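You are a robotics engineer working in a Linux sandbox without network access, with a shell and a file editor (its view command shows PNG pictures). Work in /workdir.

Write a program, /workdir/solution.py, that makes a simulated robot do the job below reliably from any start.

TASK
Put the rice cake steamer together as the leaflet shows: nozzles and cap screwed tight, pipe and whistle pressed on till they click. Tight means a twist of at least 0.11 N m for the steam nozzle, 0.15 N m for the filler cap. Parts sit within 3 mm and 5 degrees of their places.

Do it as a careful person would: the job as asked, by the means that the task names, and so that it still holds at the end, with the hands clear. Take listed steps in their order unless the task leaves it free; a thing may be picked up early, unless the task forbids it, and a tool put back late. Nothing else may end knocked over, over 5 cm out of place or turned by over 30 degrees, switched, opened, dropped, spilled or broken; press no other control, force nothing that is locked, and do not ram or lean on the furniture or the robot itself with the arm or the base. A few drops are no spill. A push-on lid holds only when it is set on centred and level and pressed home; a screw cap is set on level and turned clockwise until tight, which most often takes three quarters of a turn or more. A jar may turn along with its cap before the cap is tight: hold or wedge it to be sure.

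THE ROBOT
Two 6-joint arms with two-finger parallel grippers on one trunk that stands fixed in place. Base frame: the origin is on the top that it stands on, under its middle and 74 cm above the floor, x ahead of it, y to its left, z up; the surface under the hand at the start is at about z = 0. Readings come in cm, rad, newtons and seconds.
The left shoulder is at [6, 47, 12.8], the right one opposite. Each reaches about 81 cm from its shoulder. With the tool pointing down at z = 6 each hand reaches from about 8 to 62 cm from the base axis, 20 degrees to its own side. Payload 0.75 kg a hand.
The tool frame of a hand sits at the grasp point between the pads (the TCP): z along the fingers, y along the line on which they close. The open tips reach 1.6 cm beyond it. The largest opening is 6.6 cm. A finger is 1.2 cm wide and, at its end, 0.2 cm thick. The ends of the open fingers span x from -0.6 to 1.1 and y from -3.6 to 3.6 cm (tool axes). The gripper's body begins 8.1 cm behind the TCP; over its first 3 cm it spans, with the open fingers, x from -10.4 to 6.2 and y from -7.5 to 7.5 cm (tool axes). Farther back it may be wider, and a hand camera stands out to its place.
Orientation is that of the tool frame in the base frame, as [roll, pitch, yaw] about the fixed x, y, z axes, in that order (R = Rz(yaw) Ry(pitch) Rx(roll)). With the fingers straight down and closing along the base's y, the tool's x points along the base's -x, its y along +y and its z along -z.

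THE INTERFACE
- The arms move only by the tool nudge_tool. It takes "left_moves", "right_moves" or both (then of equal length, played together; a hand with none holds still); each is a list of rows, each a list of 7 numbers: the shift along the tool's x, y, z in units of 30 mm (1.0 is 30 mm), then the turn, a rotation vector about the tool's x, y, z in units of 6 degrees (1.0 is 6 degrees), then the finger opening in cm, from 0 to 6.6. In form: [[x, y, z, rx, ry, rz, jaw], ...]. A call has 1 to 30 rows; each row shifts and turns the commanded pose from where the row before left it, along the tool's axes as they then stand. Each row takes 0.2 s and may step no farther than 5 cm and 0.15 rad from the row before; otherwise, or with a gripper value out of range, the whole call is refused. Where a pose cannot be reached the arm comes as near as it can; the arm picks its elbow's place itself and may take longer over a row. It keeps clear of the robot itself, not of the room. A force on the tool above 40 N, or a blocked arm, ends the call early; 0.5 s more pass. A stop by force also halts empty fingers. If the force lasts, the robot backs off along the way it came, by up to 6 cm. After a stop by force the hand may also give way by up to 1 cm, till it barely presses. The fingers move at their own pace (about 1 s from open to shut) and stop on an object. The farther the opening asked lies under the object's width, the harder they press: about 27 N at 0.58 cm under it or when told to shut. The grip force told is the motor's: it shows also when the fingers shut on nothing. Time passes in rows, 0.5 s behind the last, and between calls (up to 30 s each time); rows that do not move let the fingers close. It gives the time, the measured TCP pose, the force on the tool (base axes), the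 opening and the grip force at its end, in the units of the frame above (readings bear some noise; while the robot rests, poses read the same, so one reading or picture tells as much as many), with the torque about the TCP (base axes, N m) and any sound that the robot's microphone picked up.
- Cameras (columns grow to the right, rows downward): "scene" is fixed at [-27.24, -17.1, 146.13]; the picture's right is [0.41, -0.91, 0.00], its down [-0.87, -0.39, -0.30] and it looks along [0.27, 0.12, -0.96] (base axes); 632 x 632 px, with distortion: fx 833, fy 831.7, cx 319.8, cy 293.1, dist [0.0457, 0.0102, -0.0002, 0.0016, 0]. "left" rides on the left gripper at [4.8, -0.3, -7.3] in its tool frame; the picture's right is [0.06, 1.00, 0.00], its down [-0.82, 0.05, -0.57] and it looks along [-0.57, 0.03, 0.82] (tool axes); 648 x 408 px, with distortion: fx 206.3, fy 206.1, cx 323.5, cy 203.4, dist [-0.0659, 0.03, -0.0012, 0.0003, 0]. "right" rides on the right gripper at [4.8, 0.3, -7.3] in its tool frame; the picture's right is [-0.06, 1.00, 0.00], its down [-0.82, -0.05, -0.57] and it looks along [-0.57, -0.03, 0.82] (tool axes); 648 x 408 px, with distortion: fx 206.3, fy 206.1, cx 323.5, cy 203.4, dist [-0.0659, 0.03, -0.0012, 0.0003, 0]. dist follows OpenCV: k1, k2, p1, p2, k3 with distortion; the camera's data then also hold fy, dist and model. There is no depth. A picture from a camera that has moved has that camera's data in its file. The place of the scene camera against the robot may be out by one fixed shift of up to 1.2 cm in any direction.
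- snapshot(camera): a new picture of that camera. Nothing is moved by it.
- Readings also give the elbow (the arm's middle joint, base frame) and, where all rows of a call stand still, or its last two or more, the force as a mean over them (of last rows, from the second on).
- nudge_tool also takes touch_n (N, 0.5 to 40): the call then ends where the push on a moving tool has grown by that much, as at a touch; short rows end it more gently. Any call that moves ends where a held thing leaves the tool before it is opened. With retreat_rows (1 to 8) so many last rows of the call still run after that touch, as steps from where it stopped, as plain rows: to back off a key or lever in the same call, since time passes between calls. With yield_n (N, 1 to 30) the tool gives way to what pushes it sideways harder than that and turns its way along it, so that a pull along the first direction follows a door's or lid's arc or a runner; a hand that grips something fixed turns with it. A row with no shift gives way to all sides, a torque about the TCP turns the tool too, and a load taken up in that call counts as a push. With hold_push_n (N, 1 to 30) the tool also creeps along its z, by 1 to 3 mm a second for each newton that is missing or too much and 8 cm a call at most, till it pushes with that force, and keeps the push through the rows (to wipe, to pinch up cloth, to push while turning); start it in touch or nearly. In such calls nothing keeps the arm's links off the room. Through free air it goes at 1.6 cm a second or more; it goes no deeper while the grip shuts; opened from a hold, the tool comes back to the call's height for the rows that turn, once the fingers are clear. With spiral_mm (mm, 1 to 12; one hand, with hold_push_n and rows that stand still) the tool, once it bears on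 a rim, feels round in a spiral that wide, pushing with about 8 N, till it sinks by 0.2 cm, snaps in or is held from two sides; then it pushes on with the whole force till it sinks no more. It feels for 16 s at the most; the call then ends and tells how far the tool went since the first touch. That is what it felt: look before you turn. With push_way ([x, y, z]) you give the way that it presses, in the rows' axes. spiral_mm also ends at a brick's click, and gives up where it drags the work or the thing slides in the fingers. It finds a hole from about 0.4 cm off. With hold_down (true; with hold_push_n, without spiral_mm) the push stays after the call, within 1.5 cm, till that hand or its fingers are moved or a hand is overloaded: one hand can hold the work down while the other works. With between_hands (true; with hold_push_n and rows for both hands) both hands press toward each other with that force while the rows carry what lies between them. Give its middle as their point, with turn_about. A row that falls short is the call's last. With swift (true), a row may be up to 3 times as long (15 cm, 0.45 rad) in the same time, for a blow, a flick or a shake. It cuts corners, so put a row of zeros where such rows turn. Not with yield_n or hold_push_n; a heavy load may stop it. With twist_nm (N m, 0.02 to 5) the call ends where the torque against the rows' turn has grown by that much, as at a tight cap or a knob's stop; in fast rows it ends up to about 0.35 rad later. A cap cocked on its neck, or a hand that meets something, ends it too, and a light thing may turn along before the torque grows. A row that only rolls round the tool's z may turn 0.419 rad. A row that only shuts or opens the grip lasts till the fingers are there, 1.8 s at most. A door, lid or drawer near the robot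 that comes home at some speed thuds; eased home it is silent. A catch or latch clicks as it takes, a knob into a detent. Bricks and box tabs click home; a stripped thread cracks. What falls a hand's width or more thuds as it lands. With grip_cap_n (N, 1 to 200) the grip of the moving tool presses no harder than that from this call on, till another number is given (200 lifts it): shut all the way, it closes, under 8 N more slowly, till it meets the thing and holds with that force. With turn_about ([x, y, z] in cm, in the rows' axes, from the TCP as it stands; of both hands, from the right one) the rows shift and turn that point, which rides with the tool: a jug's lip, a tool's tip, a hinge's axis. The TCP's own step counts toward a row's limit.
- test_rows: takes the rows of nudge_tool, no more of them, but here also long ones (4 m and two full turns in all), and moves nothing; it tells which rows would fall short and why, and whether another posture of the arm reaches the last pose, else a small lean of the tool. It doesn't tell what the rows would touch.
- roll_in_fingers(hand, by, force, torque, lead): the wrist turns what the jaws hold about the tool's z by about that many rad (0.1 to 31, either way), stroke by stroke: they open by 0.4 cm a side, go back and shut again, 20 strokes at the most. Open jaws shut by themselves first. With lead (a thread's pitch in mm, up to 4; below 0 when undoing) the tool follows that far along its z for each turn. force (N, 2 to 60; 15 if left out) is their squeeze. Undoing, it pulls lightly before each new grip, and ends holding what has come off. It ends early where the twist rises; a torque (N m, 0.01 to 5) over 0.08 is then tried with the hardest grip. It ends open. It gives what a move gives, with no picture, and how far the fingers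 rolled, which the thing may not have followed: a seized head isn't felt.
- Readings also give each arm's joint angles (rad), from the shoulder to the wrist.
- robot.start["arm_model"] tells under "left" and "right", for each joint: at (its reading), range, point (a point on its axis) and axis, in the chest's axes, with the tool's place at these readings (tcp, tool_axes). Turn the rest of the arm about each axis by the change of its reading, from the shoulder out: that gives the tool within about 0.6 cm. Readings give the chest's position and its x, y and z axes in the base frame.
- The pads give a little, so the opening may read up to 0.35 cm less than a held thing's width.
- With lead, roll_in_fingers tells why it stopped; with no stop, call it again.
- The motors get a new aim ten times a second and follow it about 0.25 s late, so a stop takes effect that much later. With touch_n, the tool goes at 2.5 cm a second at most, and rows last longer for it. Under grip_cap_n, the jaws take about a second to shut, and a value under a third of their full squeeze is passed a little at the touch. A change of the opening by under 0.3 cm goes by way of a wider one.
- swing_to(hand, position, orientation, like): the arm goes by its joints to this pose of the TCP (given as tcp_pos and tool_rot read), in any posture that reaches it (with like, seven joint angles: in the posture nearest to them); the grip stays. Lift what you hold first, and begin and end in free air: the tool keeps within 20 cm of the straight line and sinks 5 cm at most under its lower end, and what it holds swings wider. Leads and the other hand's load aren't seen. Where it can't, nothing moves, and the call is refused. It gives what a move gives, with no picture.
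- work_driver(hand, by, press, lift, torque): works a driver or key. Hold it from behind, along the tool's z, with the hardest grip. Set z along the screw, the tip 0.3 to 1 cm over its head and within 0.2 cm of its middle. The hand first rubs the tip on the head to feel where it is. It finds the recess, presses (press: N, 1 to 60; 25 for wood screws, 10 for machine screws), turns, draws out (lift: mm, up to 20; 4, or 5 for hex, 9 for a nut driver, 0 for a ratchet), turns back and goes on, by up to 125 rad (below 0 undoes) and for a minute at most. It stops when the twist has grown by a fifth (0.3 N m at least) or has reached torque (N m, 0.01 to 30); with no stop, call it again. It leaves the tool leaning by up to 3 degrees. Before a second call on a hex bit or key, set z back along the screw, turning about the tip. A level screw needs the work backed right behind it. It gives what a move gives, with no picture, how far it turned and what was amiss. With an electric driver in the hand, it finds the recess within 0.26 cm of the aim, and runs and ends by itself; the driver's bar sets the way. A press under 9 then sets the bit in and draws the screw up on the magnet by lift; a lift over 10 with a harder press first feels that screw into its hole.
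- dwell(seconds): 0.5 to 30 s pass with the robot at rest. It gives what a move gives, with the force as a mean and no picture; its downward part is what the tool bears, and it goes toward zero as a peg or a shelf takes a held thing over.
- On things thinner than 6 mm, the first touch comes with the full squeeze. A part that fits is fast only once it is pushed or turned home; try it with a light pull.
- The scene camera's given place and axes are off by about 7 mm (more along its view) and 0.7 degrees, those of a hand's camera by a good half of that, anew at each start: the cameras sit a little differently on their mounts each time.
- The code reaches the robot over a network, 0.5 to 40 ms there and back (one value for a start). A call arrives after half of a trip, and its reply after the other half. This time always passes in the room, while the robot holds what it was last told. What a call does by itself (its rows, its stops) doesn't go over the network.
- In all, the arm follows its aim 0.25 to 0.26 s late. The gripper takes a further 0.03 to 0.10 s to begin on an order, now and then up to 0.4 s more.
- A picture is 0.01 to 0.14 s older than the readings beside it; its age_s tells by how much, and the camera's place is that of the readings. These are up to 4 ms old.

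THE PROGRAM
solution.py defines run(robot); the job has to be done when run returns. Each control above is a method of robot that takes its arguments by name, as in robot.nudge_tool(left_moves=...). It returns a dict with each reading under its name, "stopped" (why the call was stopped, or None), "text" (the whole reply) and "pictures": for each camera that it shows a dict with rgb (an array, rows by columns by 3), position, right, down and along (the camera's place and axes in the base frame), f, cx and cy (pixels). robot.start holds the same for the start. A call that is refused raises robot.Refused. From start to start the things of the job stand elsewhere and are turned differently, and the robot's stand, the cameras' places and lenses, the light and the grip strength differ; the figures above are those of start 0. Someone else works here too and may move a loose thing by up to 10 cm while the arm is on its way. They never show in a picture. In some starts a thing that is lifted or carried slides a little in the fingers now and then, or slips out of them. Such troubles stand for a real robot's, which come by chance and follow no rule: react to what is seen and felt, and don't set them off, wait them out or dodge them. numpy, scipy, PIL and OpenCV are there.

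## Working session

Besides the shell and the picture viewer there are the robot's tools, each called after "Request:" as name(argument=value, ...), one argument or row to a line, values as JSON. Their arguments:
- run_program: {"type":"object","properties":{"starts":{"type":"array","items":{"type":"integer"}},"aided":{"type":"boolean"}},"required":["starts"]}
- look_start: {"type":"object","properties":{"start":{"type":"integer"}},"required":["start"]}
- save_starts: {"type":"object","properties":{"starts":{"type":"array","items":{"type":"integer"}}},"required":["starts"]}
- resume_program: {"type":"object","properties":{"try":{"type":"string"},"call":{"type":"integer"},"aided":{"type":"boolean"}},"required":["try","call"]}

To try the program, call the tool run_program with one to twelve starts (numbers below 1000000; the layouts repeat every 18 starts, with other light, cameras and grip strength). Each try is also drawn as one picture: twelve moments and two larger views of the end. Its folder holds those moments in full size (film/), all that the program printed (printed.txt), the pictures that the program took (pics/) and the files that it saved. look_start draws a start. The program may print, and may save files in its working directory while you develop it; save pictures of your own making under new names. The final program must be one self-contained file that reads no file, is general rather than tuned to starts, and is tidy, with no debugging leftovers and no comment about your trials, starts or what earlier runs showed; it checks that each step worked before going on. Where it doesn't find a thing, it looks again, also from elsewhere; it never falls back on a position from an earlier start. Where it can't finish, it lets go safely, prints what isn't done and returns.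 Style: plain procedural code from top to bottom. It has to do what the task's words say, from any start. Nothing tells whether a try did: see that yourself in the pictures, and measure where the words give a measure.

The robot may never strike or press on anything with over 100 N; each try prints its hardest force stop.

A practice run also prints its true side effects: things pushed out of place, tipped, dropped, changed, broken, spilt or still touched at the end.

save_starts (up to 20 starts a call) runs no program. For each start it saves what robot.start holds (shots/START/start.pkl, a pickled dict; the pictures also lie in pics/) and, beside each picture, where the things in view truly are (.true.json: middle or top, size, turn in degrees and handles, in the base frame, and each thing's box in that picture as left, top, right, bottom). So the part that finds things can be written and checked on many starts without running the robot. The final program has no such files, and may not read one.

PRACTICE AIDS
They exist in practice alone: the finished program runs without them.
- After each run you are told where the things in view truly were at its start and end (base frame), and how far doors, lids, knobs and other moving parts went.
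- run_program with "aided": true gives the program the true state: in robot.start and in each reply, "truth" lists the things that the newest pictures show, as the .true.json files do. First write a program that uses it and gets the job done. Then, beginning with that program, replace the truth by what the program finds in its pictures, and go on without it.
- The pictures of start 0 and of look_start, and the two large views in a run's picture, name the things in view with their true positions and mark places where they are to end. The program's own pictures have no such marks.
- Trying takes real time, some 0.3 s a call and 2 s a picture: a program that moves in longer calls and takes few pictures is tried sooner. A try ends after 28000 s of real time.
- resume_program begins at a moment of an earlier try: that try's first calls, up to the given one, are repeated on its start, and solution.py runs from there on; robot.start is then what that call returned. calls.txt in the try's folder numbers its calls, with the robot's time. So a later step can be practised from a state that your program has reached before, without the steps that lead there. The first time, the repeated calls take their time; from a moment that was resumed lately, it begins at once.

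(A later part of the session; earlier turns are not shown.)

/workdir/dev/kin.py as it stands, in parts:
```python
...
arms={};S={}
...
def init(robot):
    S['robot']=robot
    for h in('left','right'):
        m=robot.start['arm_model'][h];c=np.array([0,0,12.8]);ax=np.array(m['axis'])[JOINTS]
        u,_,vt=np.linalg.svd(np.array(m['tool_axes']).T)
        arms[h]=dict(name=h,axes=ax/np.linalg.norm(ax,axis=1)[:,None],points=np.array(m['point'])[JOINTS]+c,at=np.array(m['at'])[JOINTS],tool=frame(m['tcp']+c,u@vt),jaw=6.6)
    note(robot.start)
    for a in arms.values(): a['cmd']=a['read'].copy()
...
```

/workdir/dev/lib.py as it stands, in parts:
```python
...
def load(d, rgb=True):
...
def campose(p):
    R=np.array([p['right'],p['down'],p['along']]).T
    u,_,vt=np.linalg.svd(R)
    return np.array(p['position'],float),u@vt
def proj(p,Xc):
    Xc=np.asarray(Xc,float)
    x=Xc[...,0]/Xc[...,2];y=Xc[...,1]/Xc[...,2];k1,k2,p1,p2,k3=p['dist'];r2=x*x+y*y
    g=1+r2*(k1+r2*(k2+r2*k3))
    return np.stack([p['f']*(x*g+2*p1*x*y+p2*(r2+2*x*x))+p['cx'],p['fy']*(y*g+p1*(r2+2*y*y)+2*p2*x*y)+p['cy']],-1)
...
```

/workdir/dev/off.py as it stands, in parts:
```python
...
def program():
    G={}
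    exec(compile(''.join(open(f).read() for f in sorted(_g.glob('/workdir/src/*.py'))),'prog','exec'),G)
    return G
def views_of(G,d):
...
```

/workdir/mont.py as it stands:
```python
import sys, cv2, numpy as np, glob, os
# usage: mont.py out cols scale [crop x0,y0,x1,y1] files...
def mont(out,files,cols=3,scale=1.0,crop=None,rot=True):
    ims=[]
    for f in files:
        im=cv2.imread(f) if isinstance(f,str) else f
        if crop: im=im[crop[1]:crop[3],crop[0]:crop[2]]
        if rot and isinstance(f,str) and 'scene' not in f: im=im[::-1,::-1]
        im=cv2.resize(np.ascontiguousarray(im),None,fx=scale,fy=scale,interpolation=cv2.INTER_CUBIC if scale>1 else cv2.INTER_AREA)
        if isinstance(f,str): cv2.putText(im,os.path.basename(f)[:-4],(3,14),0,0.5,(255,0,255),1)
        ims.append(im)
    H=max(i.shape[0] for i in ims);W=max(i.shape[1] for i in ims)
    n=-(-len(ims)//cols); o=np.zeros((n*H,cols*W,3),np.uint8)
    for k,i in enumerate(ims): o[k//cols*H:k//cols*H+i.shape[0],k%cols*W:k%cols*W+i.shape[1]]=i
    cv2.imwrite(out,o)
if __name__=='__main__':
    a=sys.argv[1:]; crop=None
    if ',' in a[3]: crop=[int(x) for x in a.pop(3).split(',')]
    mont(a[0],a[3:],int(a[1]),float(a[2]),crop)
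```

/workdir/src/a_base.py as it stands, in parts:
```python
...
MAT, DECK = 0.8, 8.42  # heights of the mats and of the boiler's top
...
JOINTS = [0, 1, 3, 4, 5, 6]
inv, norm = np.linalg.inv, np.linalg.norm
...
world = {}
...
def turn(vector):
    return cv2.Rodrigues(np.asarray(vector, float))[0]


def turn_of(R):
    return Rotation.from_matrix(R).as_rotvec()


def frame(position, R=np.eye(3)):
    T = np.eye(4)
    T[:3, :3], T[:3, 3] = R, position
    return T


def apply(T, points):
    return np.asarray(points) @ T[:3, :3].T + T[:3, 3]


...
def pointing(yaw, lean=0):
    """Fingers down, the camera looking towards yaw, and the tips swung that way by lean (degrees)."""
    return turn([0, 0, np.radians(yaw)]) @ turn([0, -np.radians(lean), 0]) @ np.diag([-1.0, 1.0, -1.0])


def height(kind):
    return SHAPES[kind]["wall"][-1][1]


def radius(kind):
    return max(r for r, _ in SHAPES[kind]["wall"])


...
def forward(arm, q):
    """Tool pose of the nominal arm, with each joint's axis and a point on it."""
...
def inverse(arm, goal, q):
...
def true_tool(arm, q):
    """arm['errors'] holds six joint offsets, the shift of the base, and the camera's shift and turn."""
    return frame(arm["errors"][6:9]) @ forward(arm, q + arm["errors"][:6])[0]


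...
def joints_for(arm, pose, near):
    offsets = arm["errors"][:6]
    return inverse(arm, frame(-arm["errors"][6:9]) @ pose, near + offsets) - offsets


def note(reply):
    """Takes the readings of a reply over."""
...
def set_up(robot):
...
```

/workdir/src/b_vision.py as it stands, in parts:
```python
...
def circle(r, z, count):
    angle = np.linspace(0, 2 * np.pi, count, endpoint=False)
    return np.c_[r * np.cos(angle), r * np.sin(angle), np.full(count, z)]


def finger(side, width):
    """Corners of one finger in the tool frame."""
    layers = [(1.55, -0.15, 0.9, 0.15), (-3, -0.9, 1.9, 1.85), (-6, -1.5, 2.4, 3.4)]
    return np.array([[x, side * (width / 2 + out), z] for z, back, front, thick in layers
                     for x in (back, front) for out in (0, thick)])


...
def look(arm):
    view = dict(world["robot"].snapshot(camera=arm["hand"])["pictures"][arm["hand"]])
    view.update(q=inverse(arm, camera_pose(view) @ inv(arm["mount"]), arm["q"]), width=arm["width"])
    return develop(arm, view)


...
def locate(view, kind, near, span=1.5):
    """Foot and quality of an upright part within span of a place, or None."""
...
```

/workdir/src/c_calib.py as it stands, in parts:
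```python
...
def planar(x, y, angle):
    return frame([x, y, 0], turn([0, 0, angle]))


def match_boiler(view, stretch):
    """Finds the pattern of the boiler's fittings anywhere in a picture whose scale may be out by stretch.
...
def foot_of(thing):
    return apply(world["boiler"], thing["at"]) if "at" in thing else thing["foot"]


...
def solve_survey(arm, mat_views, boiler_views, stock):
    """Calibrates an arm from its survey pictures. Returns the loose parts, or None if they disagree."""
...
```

```bash
cd /workdir; cat > t22.py <<'E'
from dev.lib import *
import dev.kin as k
np.set_printoptions(precision=2)
ALL=[]
for d in sorted(glob.glob('runs/007*')):
    log,_=load(d[5:],False)
    class R: start=log[0]['r']
    k.init(R);out={'left':[],'right':[]}
    for e in log[1:]:
        if e['call']!='nudge_tool': continue
        for h,a in k.arms.items():
            a['hist']=[a['cmd']]
            for row in e['kw'].get(h+'_moves',[]):
                a['cmd']=a['cmd']@k.frame(np.array(row[:3])*3,k.turn(np.radians(np.array(row[3:6])*6)));a['hist'].append(a['cmd'])
        k.note(e['r'])
        for h,a in k.arms.items():
            if len(a['hist'])<4: continue
            qc=k.inverse(a,a['cmd'],a['q']);v=np.degrees(qc-k.inverse(a,a['hist'][-4],a['q']))
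            T,ax,pt=k.forward(a,a['q'])
            # levers: wrist from shoulder, wrist from elbow
            out[h].append(np.r_[np.degrees(qc-a['q']),v,np.hypot(*(pt[4]-pt[1])[:2]),np.hypot(*(pt[4]-pt[2])[:2])])
    for h in out:
        X=np.array(out[h]);ALL.append(X);s=''
        for j in range(6):
            ok=abs(X[:,6+j])>.5
            if j==3: ok=X[:,6+j]==X[:,6+j]
            A=np.c_[np.ones(len(X)),np.sign(X[:,6+j])];p=np.linalg.lstsq(A[ok],X[ok,j],rcond=None)[0];s+=' |%5.2f %5.2f %4.2f'%(*p,np.std(X[ok,j]-A[ok]@p))
        print(d[-7:],h[0],s)
X=np.vstack(ALL)
for j in range(6):
    ok=abs(X[:,6+j])>.5;r=(X[:,12]-35)/20;d=np.sign(X[:,6+j]);A=np.c_[np.ones(len(X)),r,d,d*r,X[:,6+j]/10];p=np.linalg.lstsq(A[ok],X[ok,j],rcond=None)[0];print(j,ok.sum(),p,np.std(X[ok,j]-A[ok]@p).round(2))
E
python3 t22.py; python3 - <<'E'
from dev.lib import *
print([pickle.load(open(f'shots/{i}/start.pkl','rb'))['pictures']['scene']['position'].round().tolist() for i in range(18)])
E
```

```text
start11 l  |-0.31  0.23 0.27 |-0.80  0.77 0.74 |-0.22  0.57 0.24 | 0.60  0.06 0.14 |-0.09  0.38 0.11 |-0.39  0.23 0.25
start11 r  |-0.32  0.14 0.22 |-0.61  0.71 0.69 |-0.34  0.54 0.44 | 0.59  0.09 0.19 |-0.08  0.24 0.20 |-0.35  0.09 0.33
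start13 l  |-0.06 -0.00 0.24 |-0.40  0.17 1.69 |-1.38 -0.16 1.42 | 0.24 -0.00 0.41 | 1.08 -0.55 1.93 |-0.03  0.29 0.36
start13 r  |-0.54  0.18 0.25 |-0.60  0.69 0.71 |-0.15  0.39 0.17 | 0.82  0.09 0.28 |-0.01  0.23 0.19 |-0.65  0.37 0.30
start15 l  |-0.21 -0.07 0.26 | 0.01  0.75 0.60 |-0.29  0.51 0.36 | 0.32 -0.06 0.38 | 0.24  0.22 0.31 |-0.30  0.21 0.32
start15 r  |-0.55  0.13 0.26 |-0.71  0.60 0.69 |-0.13  0.41 0.28 | 0.79  0.14 0.22 | 0.01  0.23 0.27 |-0.65  0.28 0.32
_start2 l  | 0.01 -0.00 0.24 |-0.09  0.68 0.62 |-0.11  0.45 0.19 | 0.18  0.04 0.32 |-0.04  0.28 0.19 |-0.03  0.35 0.33
_start2 r  |-0.09  0.14 0.17 |-0.27  0.77 0.63 |-0.04  0.49 0.20 | 0.19  0.04 0.24 | 0.03  0.29 0.15 |-0.20  0.13 0.21
_start3 l  |-0.06 -0.01 0.17 |-0.06  0.59 0.59 |-0.07  0.28 0.22 | 0.36 -0.08 0.40 |-0.02  0.18 0.20 |-0.14  0.08 0.33
_start3 r  |-0.61  0.28 0.24 |-0.66  0.61 0.64 |-0.11  0.34 0.23 | 0.76  0.13 0.30 |-0.13  0.20 0.24 |-0.61  0.26 0.29
_start4 l  |-0.18  0.04 0.21 |-0.36  0.35 1.16 |-0.96 -0.20 1.26 | 0.31 -0.01 0.42 | 1.05 -0.47 1.19 |-0.25  0.27 0.25
_start4 r  |-0.41  0.22 0.22 |-0.67  0.67 0.77 |-0.12  0.34 0.27 | 0.77  0.04 0.31 |-0.09  0.12 0.21 |-0.53  0.34 0.25
_start6 l  |-0.46  0.09 0.16 |-0.71  0.53 0.66 |-0.26  0.49 0.12 | 0.94  0.02 0.28 | 0.12  0.33 0.10 |-0.57  0.27 0.29
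_start6 r  |-0.30  0.18 0.22 |-0.62  0.61 0.60 |-0.01  0.50 0.12 | 0.55  0.07 0.28 | 0.01  0.23 0.16 |-0.31  0.25 0.24
_start8 l  | 0.01 -0.08 0.32 |-0.42  0.75 1.25 |-6.03 -0.24 2.04 | 0.23  0.00 0.50 | 6.59 -0.55 1.97 | 0.17  0.34 0.70
_start8 r  |-0.24  0.09 0.12 |-0.33  0.77 0.59 | 0.05  0.47 0.25 | 0.36  0.05 0.29 |-0.15  0.29 0.26 |-0.28  0.23 0.25
0 192 [-0.25  0.04  0.14  0.02 -0.14] 0.3
1 218 [-0.61 -1.11  0.62  0.08  0.63] 0.66
2 204 [-0.68  0.07  0.51  0.14 -0.26] 1.68
3 64 [  6.74   8.79 -14.48 -10.65  72.32] 0.42
4 176 [ 0.68 -0.43  0.52 -0.3  -0.55] 1.85
5 208 [-0.32  0.03  0.17  0.04  0.06] 0.41
[[-27.0, -17.0, 146.0], [-38.0, 43.0, 88.0], [-13.0, 1.0, 106.0], [-15.0, -6.0, 113.0], [-42.0, -66.0, 70.0], [-36.0, 7.0, 133.0], [-40.0, -8.0, 140.0], [-17.0, -30.0, 107.0], [-12.0, 10.0, 102.0], [-14.0, 5.0, 112.0], [-20.0, -8.0, 110.0], [-14.0, -20.0, 112.0], [-39.0, 2.0, 132.0], [-15.0, -20.0, 111.0], [-38.0, -13.0, 130.0], [-18.0, 5.0, 112.0], [-14.0, 11.0, 113.0], [-4.0, -30.0, 111.0]]
```

```bash
cd /workdir; python3 - <<'E'
from dev.lib import *
ims=[]
for i in (0,2,3,4,6,7,8,9,10,11,15,16):
    p=pickle.load(open(f'shots/{i}/start.pkl','rb'))['pictures']['scene'];t,R=campose(p)
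    x,y=np.mgrid[48:-10:-.2,52:-52:-.2];uv=proj(p,(np.dstack([x,y,0*x])-t)@R).astype('f4')
    im=cv2.remap(p['rgb'][:,:,::-1].copy(),uv,None,1)
    for X in(10,20,30,40): im[int((48-X)*5),::3]=(255,0,255)
    for Y in(-40,-20,0,20,40): im[::3,int((52-Y)*5)]=(255,0,255)
    cv2.putText(im,str(i),(3,14),0,.5,(255,0,255));ims.append(im)
mont('v/m.png',ims,3,1)
E
```

```text
(no output)
```

View /workdir/v/m.png

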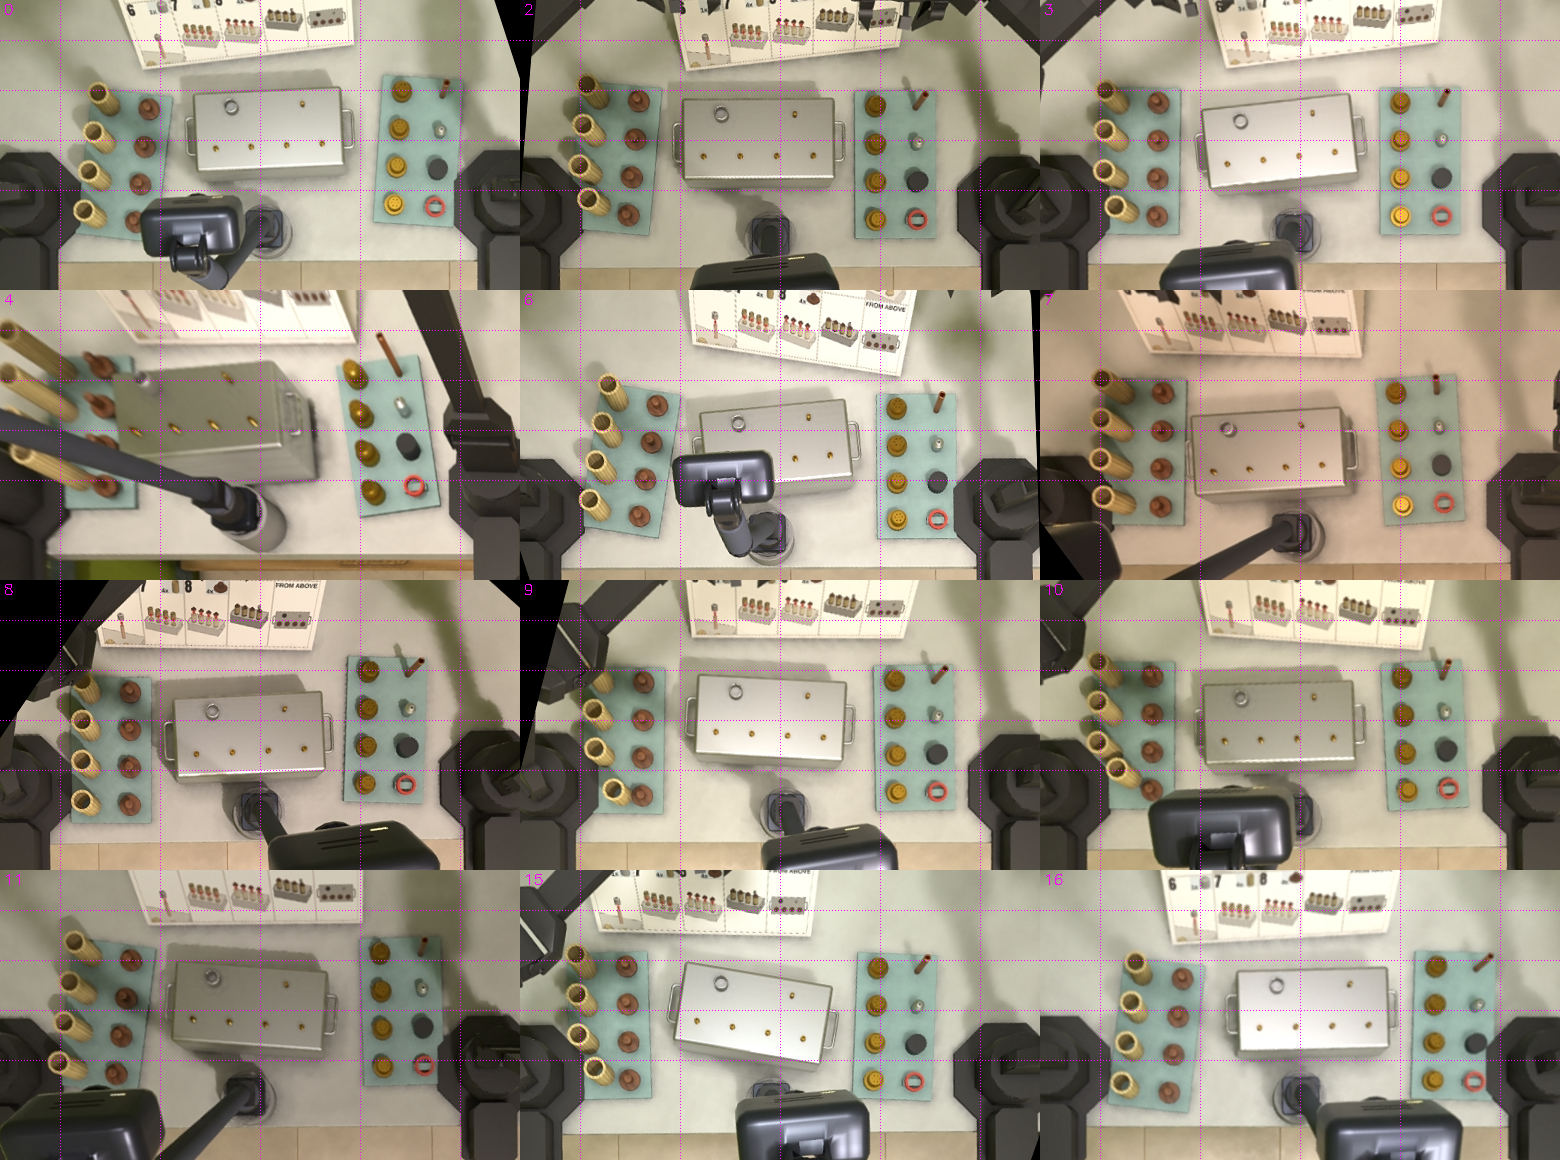

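```bash
cd /workdir; cat > src/d_motion.py <<'E'


# ---------------------------------------------------------------- moving

class Trouble(Exception):
    """A step did not work out."""


def tool_now(arm):
    return true_tool(arm, arm["q"])


def reach_of(arm, pose):
    """The vector from the shoulder to the wrist."""
    return apply(pose, [0, 0, -20]) - arm["points"][1]


def posture(arm, pose):
    """Joint readings for a tool pose, elbow up and the wrist not wound round."""
    wrist = reach_of(arm, pose)
    q = np.array([np.arctan2(wrist[1], wrist[0]), 0, 1.6, 0, 1.4, 0])
    D = forward(arm, q)[0][:3, :3].T @ pose[:3, :3]
    q[5] = np.arctan2(D[1, 0] - D[0, 1], D[0, 0] + D[1, 1])
    return joints_for(arm, pose, q)


def lead(arm, q, way, push):
    """How far each joint's command must run ahead of it: against sag, against friction if it is to move
    the given way, and to push down with so many newtons."""
    T, axes, points = forward(arm, q)
    lever = norm((T[:3, 3] - points[0])[:2])
    sag = np.radians([0, 0.029 * lever - 0.22, 0.4, 0, 0, 0])
    friction = np.radians([0.15, 0.5 + 0.0113 * lever, 0.4, 0.2, 0.25, 0.25])
    load = -push * np.cross(axes, T[:3, 3] - points)[:, 2] / 100
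    return arm["bias"] - sag + way * friction + load / STIFFNESS


def aim_afresh(arm):
    """Makes the commanded pose known again by giving it outright."""
    pose = forward(arm, arm["q"] + lead(arm, arm["q"], 0, 0))[0]
    note(world["robot"].swing_to(hand=arm["hand"], position=pose[:3, 3].tolist(),
                                 orientation=Rotation.from_matrix(pose[:3, :3]).as_euler("xyz").tolist()))
    arm["aim"] = pose


def send(arm, commands, **options):
    """Plays a list of commanded joint angles, one or more rows each."""
    rows = []
    for q in commands:
        start, end = arm["aim"], forward(arm, q)[0]
        shift, swing = end[:3, 3] - start[:3, 3], turn_of(start[:3, :3].T @ end[:3, :3])
        count = 1 + int(max(norm(shift) / 4.8, norm(swing) / 0.145))
        for k in range(count):
            local = (start[:3, :3] @ turn(swing * k / count)).T @ shift
            rows.append([*(local / count / 3).tolist(), *(np.degrees(swing) / count / 6).tolist(), float(arm["jaw"])])
        arm["aim"] = end
    for k in range(0, len(rows), 30):
        reply = note(world["robot"].nudge_tool(**{arm["hand"] + "_moves": rows[k:k + 30]}, **options))
        if reply["stopped"]:
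            trace("STOPPED", reply["stopped"])
            aim_afresh(arm)
            break
    return reply


def line(arm, q0, q1, count):
    """Tool poses on the straight line between two postures, turning as the joints would."""
    start, end = true_tool(arm, q0)[:3, 3], true_tool(arm, q1)[:3, 3]
    return [frame(start + s * (end - start), true_tool(arm, q0 + s * (q1 - q0))[:3, :3])
            for s in np.arange(1, count + 1) / count]


def move(arm, *goals, pace=2.5, push=0, **options):
    """Straight lines through the goals at pace cm a row, with sag and friction allowed for."""
    q, commands = arm["q"], []
    for goal in goals:
        q1 = posture(arm, goal)
        length = max(norm(goal[:3, 3] - true_tool(arm, q)[:3, 3]) / pace, abs(q1 - q).max() / 0.13)
        count = 1 + int(length)
        for pose in line(arm, q, q1, count):
            before, q = q, joints_for(arm, pose, q)
            way = np.sign(q - before) * (abs(q - before) > 5e-4 / count)
            commands.append(q + lead(arm, q, way, push))
    commands += [commands[-1], q + lead(arm, q, way * (push > 0), push)]
    reply = send(arm, commands, **options)
    arm["miss"] = (q - arm["q"]) * (way != 0)
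    return reply


def settle(arm, goal, across=0.06, along=0.12, pace=1.2):
    """Goes to a pose in free air and corrects until the tool is within the given distances of it."""
    for attempt in range(8):
        if move(arm, goal, pace=pace)["stopped"]:
            raise Trouble("the hand was stopped on its way")
        now = tool_now(arm)
        off, tilt = now[:3, 3] - goal[:3, 3], norm(np.cross(now[:3, 2], goal[:3, 2]))
        trace("  settle", (off * 10).round(1), round(np.degrees(tilt), 1), np.degrees(arm["miss"]).round(2))
        arm["bias"] = arm["bias"] + 0.5 * np.clip(arm["miss"], -0.015, 0.015)
        slack = 1 + attempt / 4
        if norm(off[:2]) < across * slack and abs(off[2]) < along * slack and tilt < 0.012 * slack:
            return
    if norm(off) > 0.5:
        raise Trouble("the hand does not get to its place")


def set_jaw(arm, opening, force=200):
    arm["jaw"] = opening
    rows = [[0, 0, 0, 0, 0, 0, float(opening)]] * 3
    return note(world["robot"].nudge_tool(**{arm["hand"] + "_moves": rows}, grip_cap_n=force))


def raised(pose, by):
    return frame([0, 0, by]) @ pose


def hand_points(arm, opening):
    """Points on the fingers, the rail, both camera blocks and the held part, in the tool frame."""
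    points = [finger(-1, opening), finger(1, opening), (finger(-1, opening)[:4] * 2 + finger(-1, opening)[4:8]) / 3,
              (finger(1, opening)[:4] * 2 + finger(1, opening)[4:8]) / 3,
              [[x, y, -8.1] for x in (-3.2, 3.2) for y in (-7.5, -5, -2.5, 0, 2.5, 5, 7.5)],
              [[x, y, -6.7] for x in (4, 6.3) for y in (-1.5, 1.5)],
              [[x, y, z] for x in (-7, -10.4) for y in (-2.3, 2.3) for z in (-10.5, -15)]]
    if arm["held"]:
        part = arm["held"]
        points += [apply(part["grip"], circle(radius(part["kind"]), z, 8)) for z in (0, height(part["kind"]))]
    return np.vstack(points)


def room(arm, poses, opening, ignore=()):
    """The least distance of the hand from anything around at any of the poses, or from being out of reach."""
    shape = hand_points(arm, opening)
    points = np.vstack([apply(pose, shape) for pose in poses])
    posts = [(0, 0, 5, 9), (-1, 0, 3.5, 60)]
    for other in arms.values():
        posts += [(*other["points"][0][:2], 10, 5), (*other["points"][0][:2], 6, 17)]
    posts += [(*foot_of(t)[:2], radius(t["kind"]), foot_of(t)[2] + height(t["kind"]))
              for t in world["parts"] + world["fittings"] if t is not arm["held"] and not any(t is i for i in ignore)]
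    posts = np.array(posts)
    gaps = np.maximum(norm(points[:, None, :2] - posts[:, :2], axis=2) - posts[:, 2], points[:, 2:] - posts[:, 3])
    boiler = (abs(apply(inv(world["boiler"]), points)) - [7.5, 15.5, DECK]).max(1)
    leaflet = np.max([33 + 0.25 * points[:, 2] - points[:, 0], abs(points[:, 1]) - 36, points[:, 2] - 25], axis=0)
    reach = [min(59.5 - norm(w), norm(w[:2]) - 7) for w in (reach_of(arm, pose) for pose in poses)]
    near_deck = abs(apply(inv(world["boiler"]), poses[0][:3, 3])[:2]) < [8, 14]
    return min(gaps.min(), boiler.min() + 1.5 * near_deck.all(), leaflet.min(), *reach)


def travel(arm, goal):
    """Up, across and down to a pose, no higher than it takes to keep clear of everything."""
    start = tool_now(arm)
    path = [start] + line(arm, arm["q"], posture(arm, goal), 16)
    best = None
    for up, down in sorted(((u, d) for u in range(0, 21, 2) for d in range(0, 21, 2)), key=sum):
        free = room(arm, [raised(T, up + (down - up) * k / 16) for k, T in enumerate(path)], max(arm["width"], arm["jaw"]))
        if best is None or free > best[0] + 0.2:
            best = free, up, down
        if free > 2:
            break
    free, up, down = best
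    trace("travel", goal[:3, 3].round(1), "room %.1f" % free, up, down)
    if move(arm, *[raised(start, up)] * (up > 0), *[raised(goal, down)] * (down > 0), goal)["stopped"]:
        raise Trouble("the hand was stopped on its way")


def best_yaw(arm, poses_for, opening, ignore=(), spin=0):
    """The yaw at which the poses leave most room and are easy on the wrist, and that room."""
    ranked = []
    for yaw in range(-180, 180, 15):
        poses = poses_for(yaw)
        q = posture(arm, poses[0])
        limits = np.minimum(q - arm["range"][:, 0], arm["range"][:, 1] - q).min() * 20 - 2
        free = min(room(arm, poses, opening, ignore), limits, 8 * (abs(q[4]) - 0.3))
        ranked.append((min(free, 1.5) - 0.2 * abs(q[5] + spin) - 0.3 * abs(q[3]), yaw, free))
    return max(ranked)[1:]
E
cat >> src/a_base.py <<'E'
E
sed -i 's/^JOINTS = .*/JOINTS = [0, 1, 3, 4, 5, 6]\nSTIFFNESS = np.array([43, 265, 227, 10.4, 37, 10.4])  # of the joints, N m a radian/' src/a_base.py
cat > src/e_steps.py <<'E'


# ---------------------------------------------------------------- the steps of the job

STOCK = {"right": dict(nozzle=4, ring=1, cap=1, whistle=1, pipe=1), "left": dict(mould=4, lid=4)}
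# Where the fingertips take a part: radius there, height above its foot, place along the pads, force.
GRIPS = {"ring": (1.9, 0.05, 0.45, 8), "cap": (1.87, 0.6, 0, 20), "nozzle": (1.45, 1.3, 0, 20),
         "pipe": (0.65, 3.5, 0.35, 40), "whistle": (1.08, 0.5, 0.35, 40), "mould": (2.04, 4.8, 0.35, 15),
         "lid": (0.86, 1.7, 0.35, 12)}
# Survey poses of the left hand (x, y, z, yaw, lean); the right hand's are their mirror image.
MAT_VIEWS = [(24, 29, 22, 0, 0), (20, 30, 17, -50, 20), (20, 24, 20, -90, -15), (10, 24, 19, -90, -15), (7, 27, 18, -140, 0)]
BOILER_VIEWS = [(17, 4, 22, -90, 0), (16, -2, 19, -80, 0), (19, 0, 19, -45, 0), (17, 5, 19, 0, 0), (18, 5, 19, -135, 10), (15, 0, 19, -90, 25)]


def station(arm, x, y, z, yaw, lean=0):
    return frame([x, y * arm["side"], z], pointing(yaw * arm["side"], lean))


def park(arm):
    pose = station(arm, 24, 36, 26, -30)
    if world["boiler"] is None:
        move(arm, raised(tool_now(arm), 3), pose)
    else:
        travel(arm, pose)


def survey(arm):
    for _ in range(3):
        views = []
        for place in MAT_VIEWS + BOILER_VIEWS:
            move(arm, station(arm, *place))
            views.append(look(arm))
        parts = solve_survey(arm, views[:len(MAT_VIEWS)], views[len(MAT_VIEWS):], STOCK[arm["hand"]])
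        if parts is not None:
            world["parts"] += parts
            trace("survey", np.percentile(arm["left"], [50, 90]), len(arm["left"]), [(p["kind"], p["foot"].round(1)) for p in parts])
            park(arm)
            return
    raise Trouble("the boiler was not found")


def grasp_pose(kind, foot, yaw, lean):
    _, tip, along, _ = GRIPS[kind]
    return frame(foot + [0, 0, tip], pointing(yaw, lean)) @ frame([-along, 0, -1.55])


def pick(arm, part, lean):
    kind = part["kind"]
    width, tip, _, force = GRIPS[kind]
    opening, above = 2 * width + 1.2, height(kind) - tip + 3

    def poses_for(yaw):
        pose = grasp_pose(kind, part["foot"], yaw, lean)
        return [pose, raised(pose, above)]
    yaw, free = best_yaw(arm, poses_for, opening, [part])
    trace("pick", kind, part["foot"].round(1), "yaw", yaw, "lean", lean, "room %.1f" % free)
    arm["jaw"] = opening
    travel(arm, raised(grasp_pose(kind, part["foot"], yaw, lean), above + 2))
    for lift in (above - 1.5, 0):
        hit = locate(look(arm), kind, part["foot"])
        trace("  seen", hit and ((hit[0] - part["foot"]).round(2), np.round(hit[1:], 2)))
        if hit is None:
            raise Trouble("the %s is not where it was" % kind)
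        part["foot"] = hit[0]
        settle(arm, raised(grasp_pose(kind, part["foot"], yaw, lean), lift), *((0.15, 0.3) if lift else ()))
    set_jaw(arm, 0, force)
    trace("  width", arm["width"])
    part["grip"] = inv(tool_now(arm)) @ frame(part["foot"])
    arm["held"] = part
    measure_grip(arm, look(arm))
    move(arm, raised(tool_now(arm), 3), pace=1)
    measure_grip(arm, look(arm))


def measure_grip(arm, view):
    part = arm["held"]
    pose, quality, free = fit(view, part["kind"], view["tool"] @ part["grip"], np.array([.1, .1, .1, .03, .03, 0]), (6, 3, 1.5, 1.25))
    grip = inv(view["tool"]) @ pose
    trace("  grip", (grip[:3, 3] - part["grip"][:3, 3]).round(2), np.degrees(grip[:3, 2] - part["grip"][:3, 2]).round(1), grip[:3, 3].round(2), "q %.2f free %.2f" % (quality, free))
    part["grip"] = grip


def holding_pose(part, foot, yaw, lean):
    """The tool pose that has the held part upright with its foot at the given place."""
    R = pointing(yaw, lean)
    R = turn(np.cross(R @ part["grip"][:3, 2], [0, 0, 1])) @ R
    return frame(foot - R @ part["grip"][:3, 3], R)


def find_boiler(arm, view):
    match = match_boiler(view, 0.04)
    if match is None:
        raise Trouble("the boiler is not in sight")
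    pose, pairs = match
    model, seen = (np.array([complex(*p[:2]) for p in side]) for side in ([f["at"] for f, _ in pairs], [s for _, s in pairs]))
    angle = np.angle(np.vdot(model - model.mean(), seen - seen.mean()))
    origin = seen.mean() - np.exp(1j * angle) * model.mean()
    new = planar(origin.real, origin.imag, angle)
    trace("  boiler", (new - world["boiler"])[:2, 3].round(2), len(pairs), abs(origin + np.exp(1j * angle) * model - seen).round(2))
    world["boiler"] = new
E
cat > dev/wrap.py <<'E'


# ---- development wrapper ----
import pickle as _pk, time as _tm, base64 as _b64
np.set_printoptions(precision=2, suppress=True, linewidth=200)
_out = open('trace.txt', 'w')
def trace(*a):
    print('%4d' % _W.count, *a, file=_out, flush=True)
def mark(name):
    _pk.dump((_W.count, arms, {k: v for k, v in world.items() if k != 'robot'}), open('state_%s.pkl' % name, 'wb'))
    trace('== mark', name)
class _Log:
    def __init__(s, robot):
        s._r = robot; s.start = robot.start; s.Refused = robot.Refused; s.log = []; s.count = 0
        s._add('start', {}, robot.start)
    def _add(s, name, kw, r):
        d = {k: v for k, v in r.items() if k != 'pictures'}
        d['pictures'] = {c: {k: v for k, v in p.items() if k != 'rgb'} for c, p in (r.get('pictures') or {}).items()}
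        st = _pk.dumps((arms, {k: v for k, v in world.items() if k != 'robot'})) if name == 'snapshot' else None
        s.log.append(dict(call=name, kw=kw, r=d, note={}, n=s.count, state=st, aim={h: (a['aim'].copy()) for h, a in arms.items() if 'aim' in a}))
    def __getattr__(s, name):
        def f(**kw):
            s.count += 1
            r = getattr(s._r, name)(**kw)
            s._add(name, kw, r)
            return r
        return f
_run = globals().get('experiment') or run
def run(robot):
    global _W
    _W = _Log(robot)
    if _STATE:
        _W.count, a, w = _pk.loads(_b64.b64decode(_STATE)); arms.update(a); world.update(w, robot=_W)
    try:
        _run(_W)
    finally:
        _pk.dump(_W.log, open('log.pkl', 'wb'))
E
cat > build.py <<'E'
# usage: build.py [experiment.py|-] [run_dir state]
import sys,glob,base64,pickle
a=sys.argv[1:]
s=''.join(open(f).read() for f in sorted(glob.glob('/workdir/src/*.py')))
if a and a[0]!='-': s+='\n\n'+open(a[0]).read()
st=None
if len(a)>2:
    b=open(f'/workdir/runs/{a[1]}/state_{a[2]}.pkl','rb').read();st=base64.b64encode(b).decode();print('resume at call',pickle.loads(b)[0])
s+='\n_STATE = %r\n'%st+open('/workdir/dev/wrap.py').read()
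compile(s,'s','exec');open('/workdir/solution.py','w').write(s)
E
cat > dev/x1.py <<'E'
def experiment(robot):
    set_up(robot)
    for arm in arms.values():
        aim_afresh(arm); park(arm)
    for h in ('left','right'): survey(arms[h])
    mark('cal')
    arm=arms['right']
    ring=[p for p in world['parts'] if p['kind']=='ring'][0]
    pick(arm,ring,25)
    mark('ring')
E
python3 build.py dev/x1.py
```

```text
(no output)
```

Request:
run_program(
  starts=[3],
  aided=true,
)

```text
start 3: the program crashed; ended at 143 s after 117 calls; force stops 0; side effects: none; picture: runs/008_start3/film.png
truly, at the start (base frame, cm): boiler middle [16.7, 2.5, 5.1], turned -84.0 degrees; bamboo mould middle [26.2, 34.8, 4.3], turned 89.0 degrees; mould lid middle [26.1, 26.8, 2.4], turned 89.0 degrees; bamboo mould middle [18.8, 34.9, 4.3], turned 89.0 degrees; mould lid middle [18.7, 26.9, 2.4], turned 89.0 degrees; bamboo mould middle [11.4, 35.0, 4.3], turned 89.0 degrees; mould lid middle [11.3, 27.0, 2.4], turned 89.0 degrees; bamboo mould middle [4.8, 33.0, 4.3], turned 73.0 degrees; mould lid middle [3.9, 27.2, 2.4], turned 89.0 degrees; sealing ring middle [3.7, -28.5, 1.9], turned 90.0 degrees; steam nozzle middle [25.9, -20.5, 2.1], turned 90.0 degrees; steam nozzle middle [18.5, -20.5, 2.1], turned 90.0 degrees; steam nozzle middle [11.1, -20.5, 2.1], turned 90.0 degrees; steam nozzle middle [3.7, -20.5, 2.1], turned 90.0 degrees; filler cap middle [11.1, -28.5, 1.8], turned 90.0 degrees; whistle pipe middle [25.9, -28.5, 4.1], turned 90.0 degrees
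truly, at the end (base frame, cm): boiler middle [16.7, 2.5, 5.1], turned -84.0 degrees; bamboo mould middle [26.2, 34.8, 4.3], turned 89.0 degrees; mould lid middle [26.1, 26.8, 2.4], turned 89.0 degrees; bamboo mould middle [18.8, 34.9, 4.3], turned 89.0 degrees; mould lid middle [18.7, 26.9, 2.4], turned 89.0 degrees; bamboo mould middle [11.4, 35.0, 4.3], turned 89.0 degrees; sealing ring middle [3.7, -28.5, 1.9], turned 90.0 degrees; steam nozzle middle [25.9, -20.5, 2.1], turned 90.0 degrees; steam nozzle middle [18.5, -20.5, 2.1], turned 90.0 degrees; steam nozzle middle [11.1, -20.5, 2.1], turned 90.0 degrees; steam nozzle middle [3.7, -20.5, 2.1], turned 90.0 degrees; filler cap middle [11.1, -28.5, 1.8], turned 90.0 degrees; whistle pipe middle [25.9, -28.5, 4.1], turned 90.0 degrees; whistle middle [18.5, -28.5, 2.2], turned 90.0 degrees; fittings board middle [14.8, -24.5, 1.2], turned -90.0 degrees; steamer leaflet middle [45.2, -6.0, 13.3], turned -83.0 degrees
Traceback (most recent call last):
  File "solution.py", line 769, in run
    _run(_W)
    ~~~~^^^^
  File "solution.py", line 727, in experiment
    for h in ('left','right'): survey(arms[h])
                               ~~~~~~^^^^^^^^^
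  File "solution.py", line 659, in survey
    raise Trouble("the boiler was not found")
<run_path>.Trouble: the boiler was not found
```

```bash
cd /workdir; cat runs/008_start3/trace.txt; tail -5 runs/008_start3/calls.txt | cut -c1-200; ls runs/008_start3/pics/*.png | tail -5
```

```text
113 139.0 s snapshot
114 139.9 s nudge_tool
115 140.6 s nudge_tool
116 142.9 s nudge_tool
117 143.0 s snapshot
runs/008_start3/pics/122_left.png
runs/008_start3/pics/126_left.png
runs/008_start3/pics/130_left.png
runs/008_start3/pics/133_left.png
runs/008_start3/pics/138_left.png
```

```bash
cd /workdir; python3 mont.py v/m.png 4 0.55 $(ls runs/008_start3/pics/*_left.png | sed -n '2,12p'); python3 - <<'E'
from dev.lib import *
log,sh=load('008_start3',False)
for e in log[:22]:
    r=e['r']
    if 'clock' in r: print(e['call'],len(e['kw'].get('left_moves',[])),r['left_tcp_pos'],r['left_tool_rot'],np.array(r['left_joint angles']),e['aim'] and e['aim']['left'][:3,3],r['stopped'] if 'stopped' in r else '')
print(log[8]['r']['text'][-600:])
E
```

```text
start 0 [32.8, 13.39, 25.0] [3.133, -0.007, 3.14] [0.9  0.27 0.   1.15 0.   1.74 0.9 ] {} None
swing_to 0 [32.76, 13.36, 25.01] [3.135, -0.009, 3.14] [0.9  0.27 0.   1.15 0.   1.74 0.9 ] [32.8  13.39 25.  ] None
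nudge_tool 0 [32.77, 13.37, 25.01] [3.135, -0.009, 3.14] [0.9  0.27 0.   1.15 0.   1.74 0.9 ] [32.8  13.39 25.  ] None
swing_to 0 [32.74, 13.43, 25.03] [3.133, -0.01, 3.14] [0.9  0.27 0.   1.15 0.   1.75 0.9 ] [32.8  13.39 25.  ] None
nudge_tool 14 [24.04, 35.95, 26.02] [3.138, 0.004, 2.616] [ 0.55 -0.48  0.    1.92 -0.    1.7   0.03] [24.02 35.99 26.35] None
nudge_tool 8 [24.05, 28.89, 21.99] [3.142, -0.005, 3.141] [ 0.78 -0.34  0.    1.95  0.    1.54  0.78] [24.04 28.96 22.44] None
nudge_tool 30 [22.36, 29.39, 19.85] [2.986, 0.023, -0.78] [ 0.7  -0.37  0.    2.05  0.15  1.49  3.04] [20.08 29.9  17.42] None
nudge_tool 20 [22.39, 29.47, 19.8] [2.981, 0.024, -0.773] [ 0.69 -0.37  0.    2.05  0.16  1.49  3.04] [20.08 29.9  17.42] None
nudge_tool 30 [20.21, 33.15, 21.29] [-2.663, 0.058, -2.681] [ 0.58 -0.86  0.    2.36  0.2   1.2   1.  ] [20.04 23.92 20.44] None
nudge_tool 14 [21.01, 36.16, 20.6] [-3.028, -0.625, -1.468] [-0.04 -0.84  0.    2.43  0.62  1.41  1.61] [20.04 23.92 20.44] None
nudge_tool 30 [31.21, 24.14, 28.65] [3.065, 0.16, 2.885] [ 0.82 -0.12  0.    1.52 -0.15  1.64  0.56] [-3.51 43.9  23.75] None
nudge_tool 26 [46.28, 22.96, 32.85] [-2.482, -0.085, -1.51] [ 0.7   0.04  0.    1.33 -0.4   1.24  2.38] [-3.51 43.9  23.75] None
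nudge_tool 30 [-0.33, 36.49, 29.57] [-2.948, 0.662, 1.257] [ 0.26 -1.16  0.    2.21  0.81  2.19 -1.25] [ 7.01 26.87 18.34] None
nudge_tool 30 [0.19, 36.36, 29.28] [-3.037, 0.67, 1.147] [ 0.22 -1.16  0.    2.22  0.79  2.18 -1.37] [ 7.01 26.87 18.34] None
nudge_tool 12 [-0.48, 36.42, 28.99] [-3.096, 0.684, 1.042] [ 0.21 -1.18  0.    2.24  0.81  2.2  -1.45] [ 7.01 26.87 18.34] None
nudge_tool 30 [-0.59, 36.44, 29.01] [-3.094, 0.686, 1.042] [ 0.22 -1.18  0.    2.24  0.81  2.2  -1.44] [16.99  4.06 23.04] None
nudge_tool 30 [-0.79, 36.41, 28.96] [-3.047, 0.684, 1.119] [ 0.24 -1.19  0.    2.24  0.82  2.19 -1.36] [16.99  4.06 23.04] None
and out of reach, approached as far as the arm can: row 1 (row 1: joint 6 at its end (1 is at the shoulder); short by 0.1 cm and 0.105 rad)
right_tcp_pos: [24.03, -36.09, 26.12]
right_tool_rot: [3.136, 0.002, -2.622]
right_contact_force: [0.0, -0.3, -0.8]
right_ft_torque: [0.0, -0.02, -0.02]
right_grip_width: 6.61
right_grip_force: 0.1
right_joint angles: [0.539, -0.485, 0.0, 1.923, 0.005, 1.703, 0.019]
right_elbow: [-1.3, -51.59, 42.17]
left joints allow a turn about the tool's z of: [6.109, 0.0]
chest position: [-0.0, 0.0, 12.8]
chest axes: [[1.0, 0.0, 0.0], [0.0, 1.0, 0.0], [0.0, 0.0, 1.0]]
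```

View /workdir/v/m.png

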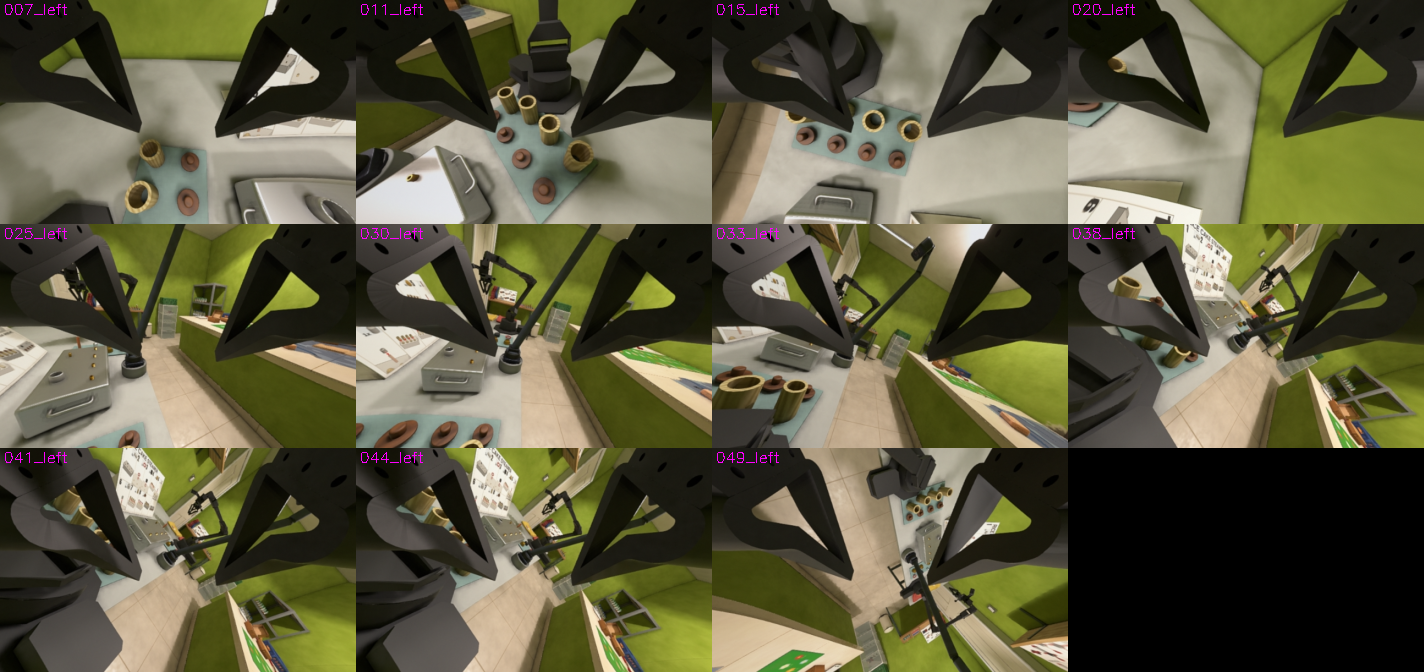

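```bash
cd /workdir; python3 - <<'E'
import re
s=open('src/d_motion.py').read()
s=s.replace('''    q = np.array([np.arctan2(wrist[1], wrist[0]), 0, 1.6, 0, 1.4, 0])
    D = forward(arm, q)[0][:3, :3].T @ pose[:3, :3]
    q[5] = np.arctan2(D[1, 0] - D[0, 1], D[0, 0] + D[1, 1])
''','''    q = np.array([np.arctan2(wrist[1], wrist[0]) * arm["axes"][0][2], 0, 1.6, 0, 1.4, 0])
    T, axes, _ = forward(arm, q)
    D = T[:3, :3].T @ pose[:3, :3]
    q[5] = np.arctan2(D[1, 0] - D[0, 1], D[0, 0] + D[1, 1]) * (axes[5] @ T[:3, 2])
''')
s=s.replace('''        if reply["stopped"]:
            trace(''','''        if "out of reach" in reply["text"]:
            reply["stopped"] = "out of reach"
        if reply["stopped"]:
            trace(''')
s=s.replace('''        q1 = posture(arm, goal)
''','''        q1 = posture(arm, goal)
        if norm(true_tool(arm, q1) - goal) > 0.5 or (q1 != np.clip(q1, *arm["range"].T)).any():
            raise Trouble("a place is out of the %s hand's reach" % arm["hand"])
''')
open('src/d_motion.py','w').write(s)
s=open('src/e_steps.py').read()
s=s.replace('move(arm, raised(tool_now(arm), 3), pose)','move(arm, raised(tool_now(arm), 1), pose)')
open('src/e_steps.py','w').write(s)
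E
cat > t23.py <<'E'
from dev.off import *
G=program();log,V=views_of(G,'008_start3')
for h,a in G['arms'].items():
    print(a['axes'].round(2).tolist(),a['range'].round(2).tolist())
    for p in G['MAT_VIEWS']+G['BOILER_VIEWS']:
        T=G['station'](a,*p);q=G['posture'](a,T);print(h,p,q,abs(G['true_tool'](a,q)-T).max().round(3),np.linalg.norm(G['reach_of'](a,T)).round(1))
E
python3 t23.py; python3 build.py dev/x1.py
```

```text
[[0.0, 0.0, 1.0], [-0.0, 1.0, 0.0], [-0.0, 1.0, 0.0], [1.0, 0.0, 0.04], [-0.0, 1.0, -0.0], [-0.01, -0.0, -1.0]] [[-3.05, 3.05], [-1.82, 1.22], [0.03, 3.11], [-3.05, 3.05], [-1.83, 2.2], [-3.05, 3.05]]
right (24, 29, 22, 0, 0) [ 0.79 -0.34  1.95  0.    1.54  0.78] 0.0 38.7
right (20, 30, 17, -50, 20) [ 0.89 -0.69  2.39 -0.01  1.09  0.01] 0.0 27.6
right (20, 24, 20, -90, -15) [ 1.11 -0.14  1.85 -0.12  1.67 -0.46] 0.0 41.1
right (10, 24, 19, -90, -15) [ 1.43 -0.23  1.97 -0.04  1.66 -0.14] 0.0 38.2
right (7, 27, 18, -140, 0) [ 1.52 -0.52  2.22 -0.    1.44 -0.92] 0.0 32.2
right (17, 4, 22, -90, 0) [ 1.32  0.3   1.2  -0.    1.65 -0.25] 0.0 53.1
right (16, -2, 19, -80, 0) [ 1.37  0.52  0.94 -0.    1.68 -0.03] 0.0 56.5
right (19, 0, 19, -45, 0) [1.3  0.47 1.03 0.   1.64 0.51] 0.0 55.4
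right (17, 5, 19, 0, 0) [1.31 0.26 1.35 0.   1.53 1.31] 0.0 50.7
right (18, 5, 19, -135, 10) [ 1.22  0.21  1.43  0.16  1.43 -1.15] 0.0 49.4
right (15, 0, 19, -90, 25) [ 1.34  0.14  1.59  0.11  0.99 -0.27] 0.0 46.5
[[0.0, 0.0, -1.0], [0.78, 0.62, 0.0], [0.78, 0.62, 0.0], [-0.62, 0.77, -0.16], [0.78, 0.62, -0.0], [0.01, -0.01, 1.0]] [[-3.05, 3.05], [-1.82, 1.22], [0.03, 3.11], [-3.05, 3.05], [-1.83, 2.2], [-3.05, 3.05]]
left (24, 29, 22, 0, 0) [ 0.79 -0.34  1.95  0.    1.54  0.78] 0.0 38.7
left (20, 30, 17, -50, 20) [ 0.89 -0.69  2.39 -0.01  1.09  0.01] 0.0 27.6
left (20, 24, 20, -90, -15) [ 1.11 -0.14  1.85 -0.12  1.67 -0.46] 0.0 41.1
left (10, 24, 19, -90, -15) [ 1.43 -0.23  1.97 -0.04  1.66 -0.14] 0.0 38.2
left (7, 27, 18, -140, 0) [ 1.52 -0.52  2.22 -0.    1.44 -0.92] 0.0 32.2
left (17, 4, 22, -90, 0) [ 1.32  0.3   1.2  -0.    1.65 -0.25] 0.0 53.1
left (16, -2, 19, -80, 0) [ 1.37  0.52  0.94 -0.    1.68 -0.03] 0.0 56.5
left (19, 0, 19, -45, 0) [1.3  0.47 1.03 0.   1.64 0.51] 0.0 55.4
left (17, 5, 19, 0, 0) [1.31 0.26 1.35 0.   1.53 1.31] 0.0 50.7
left (18, 5, 19, -135, 10) [ 1.22  0.21  1.43  0.16  1.43 -1.15] 0.0 49.4
left (15, 0, 19, -90, 25) [ 1.34  0.14  1.59  0.11  0.99 -0.27] 0.0 46.5
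```

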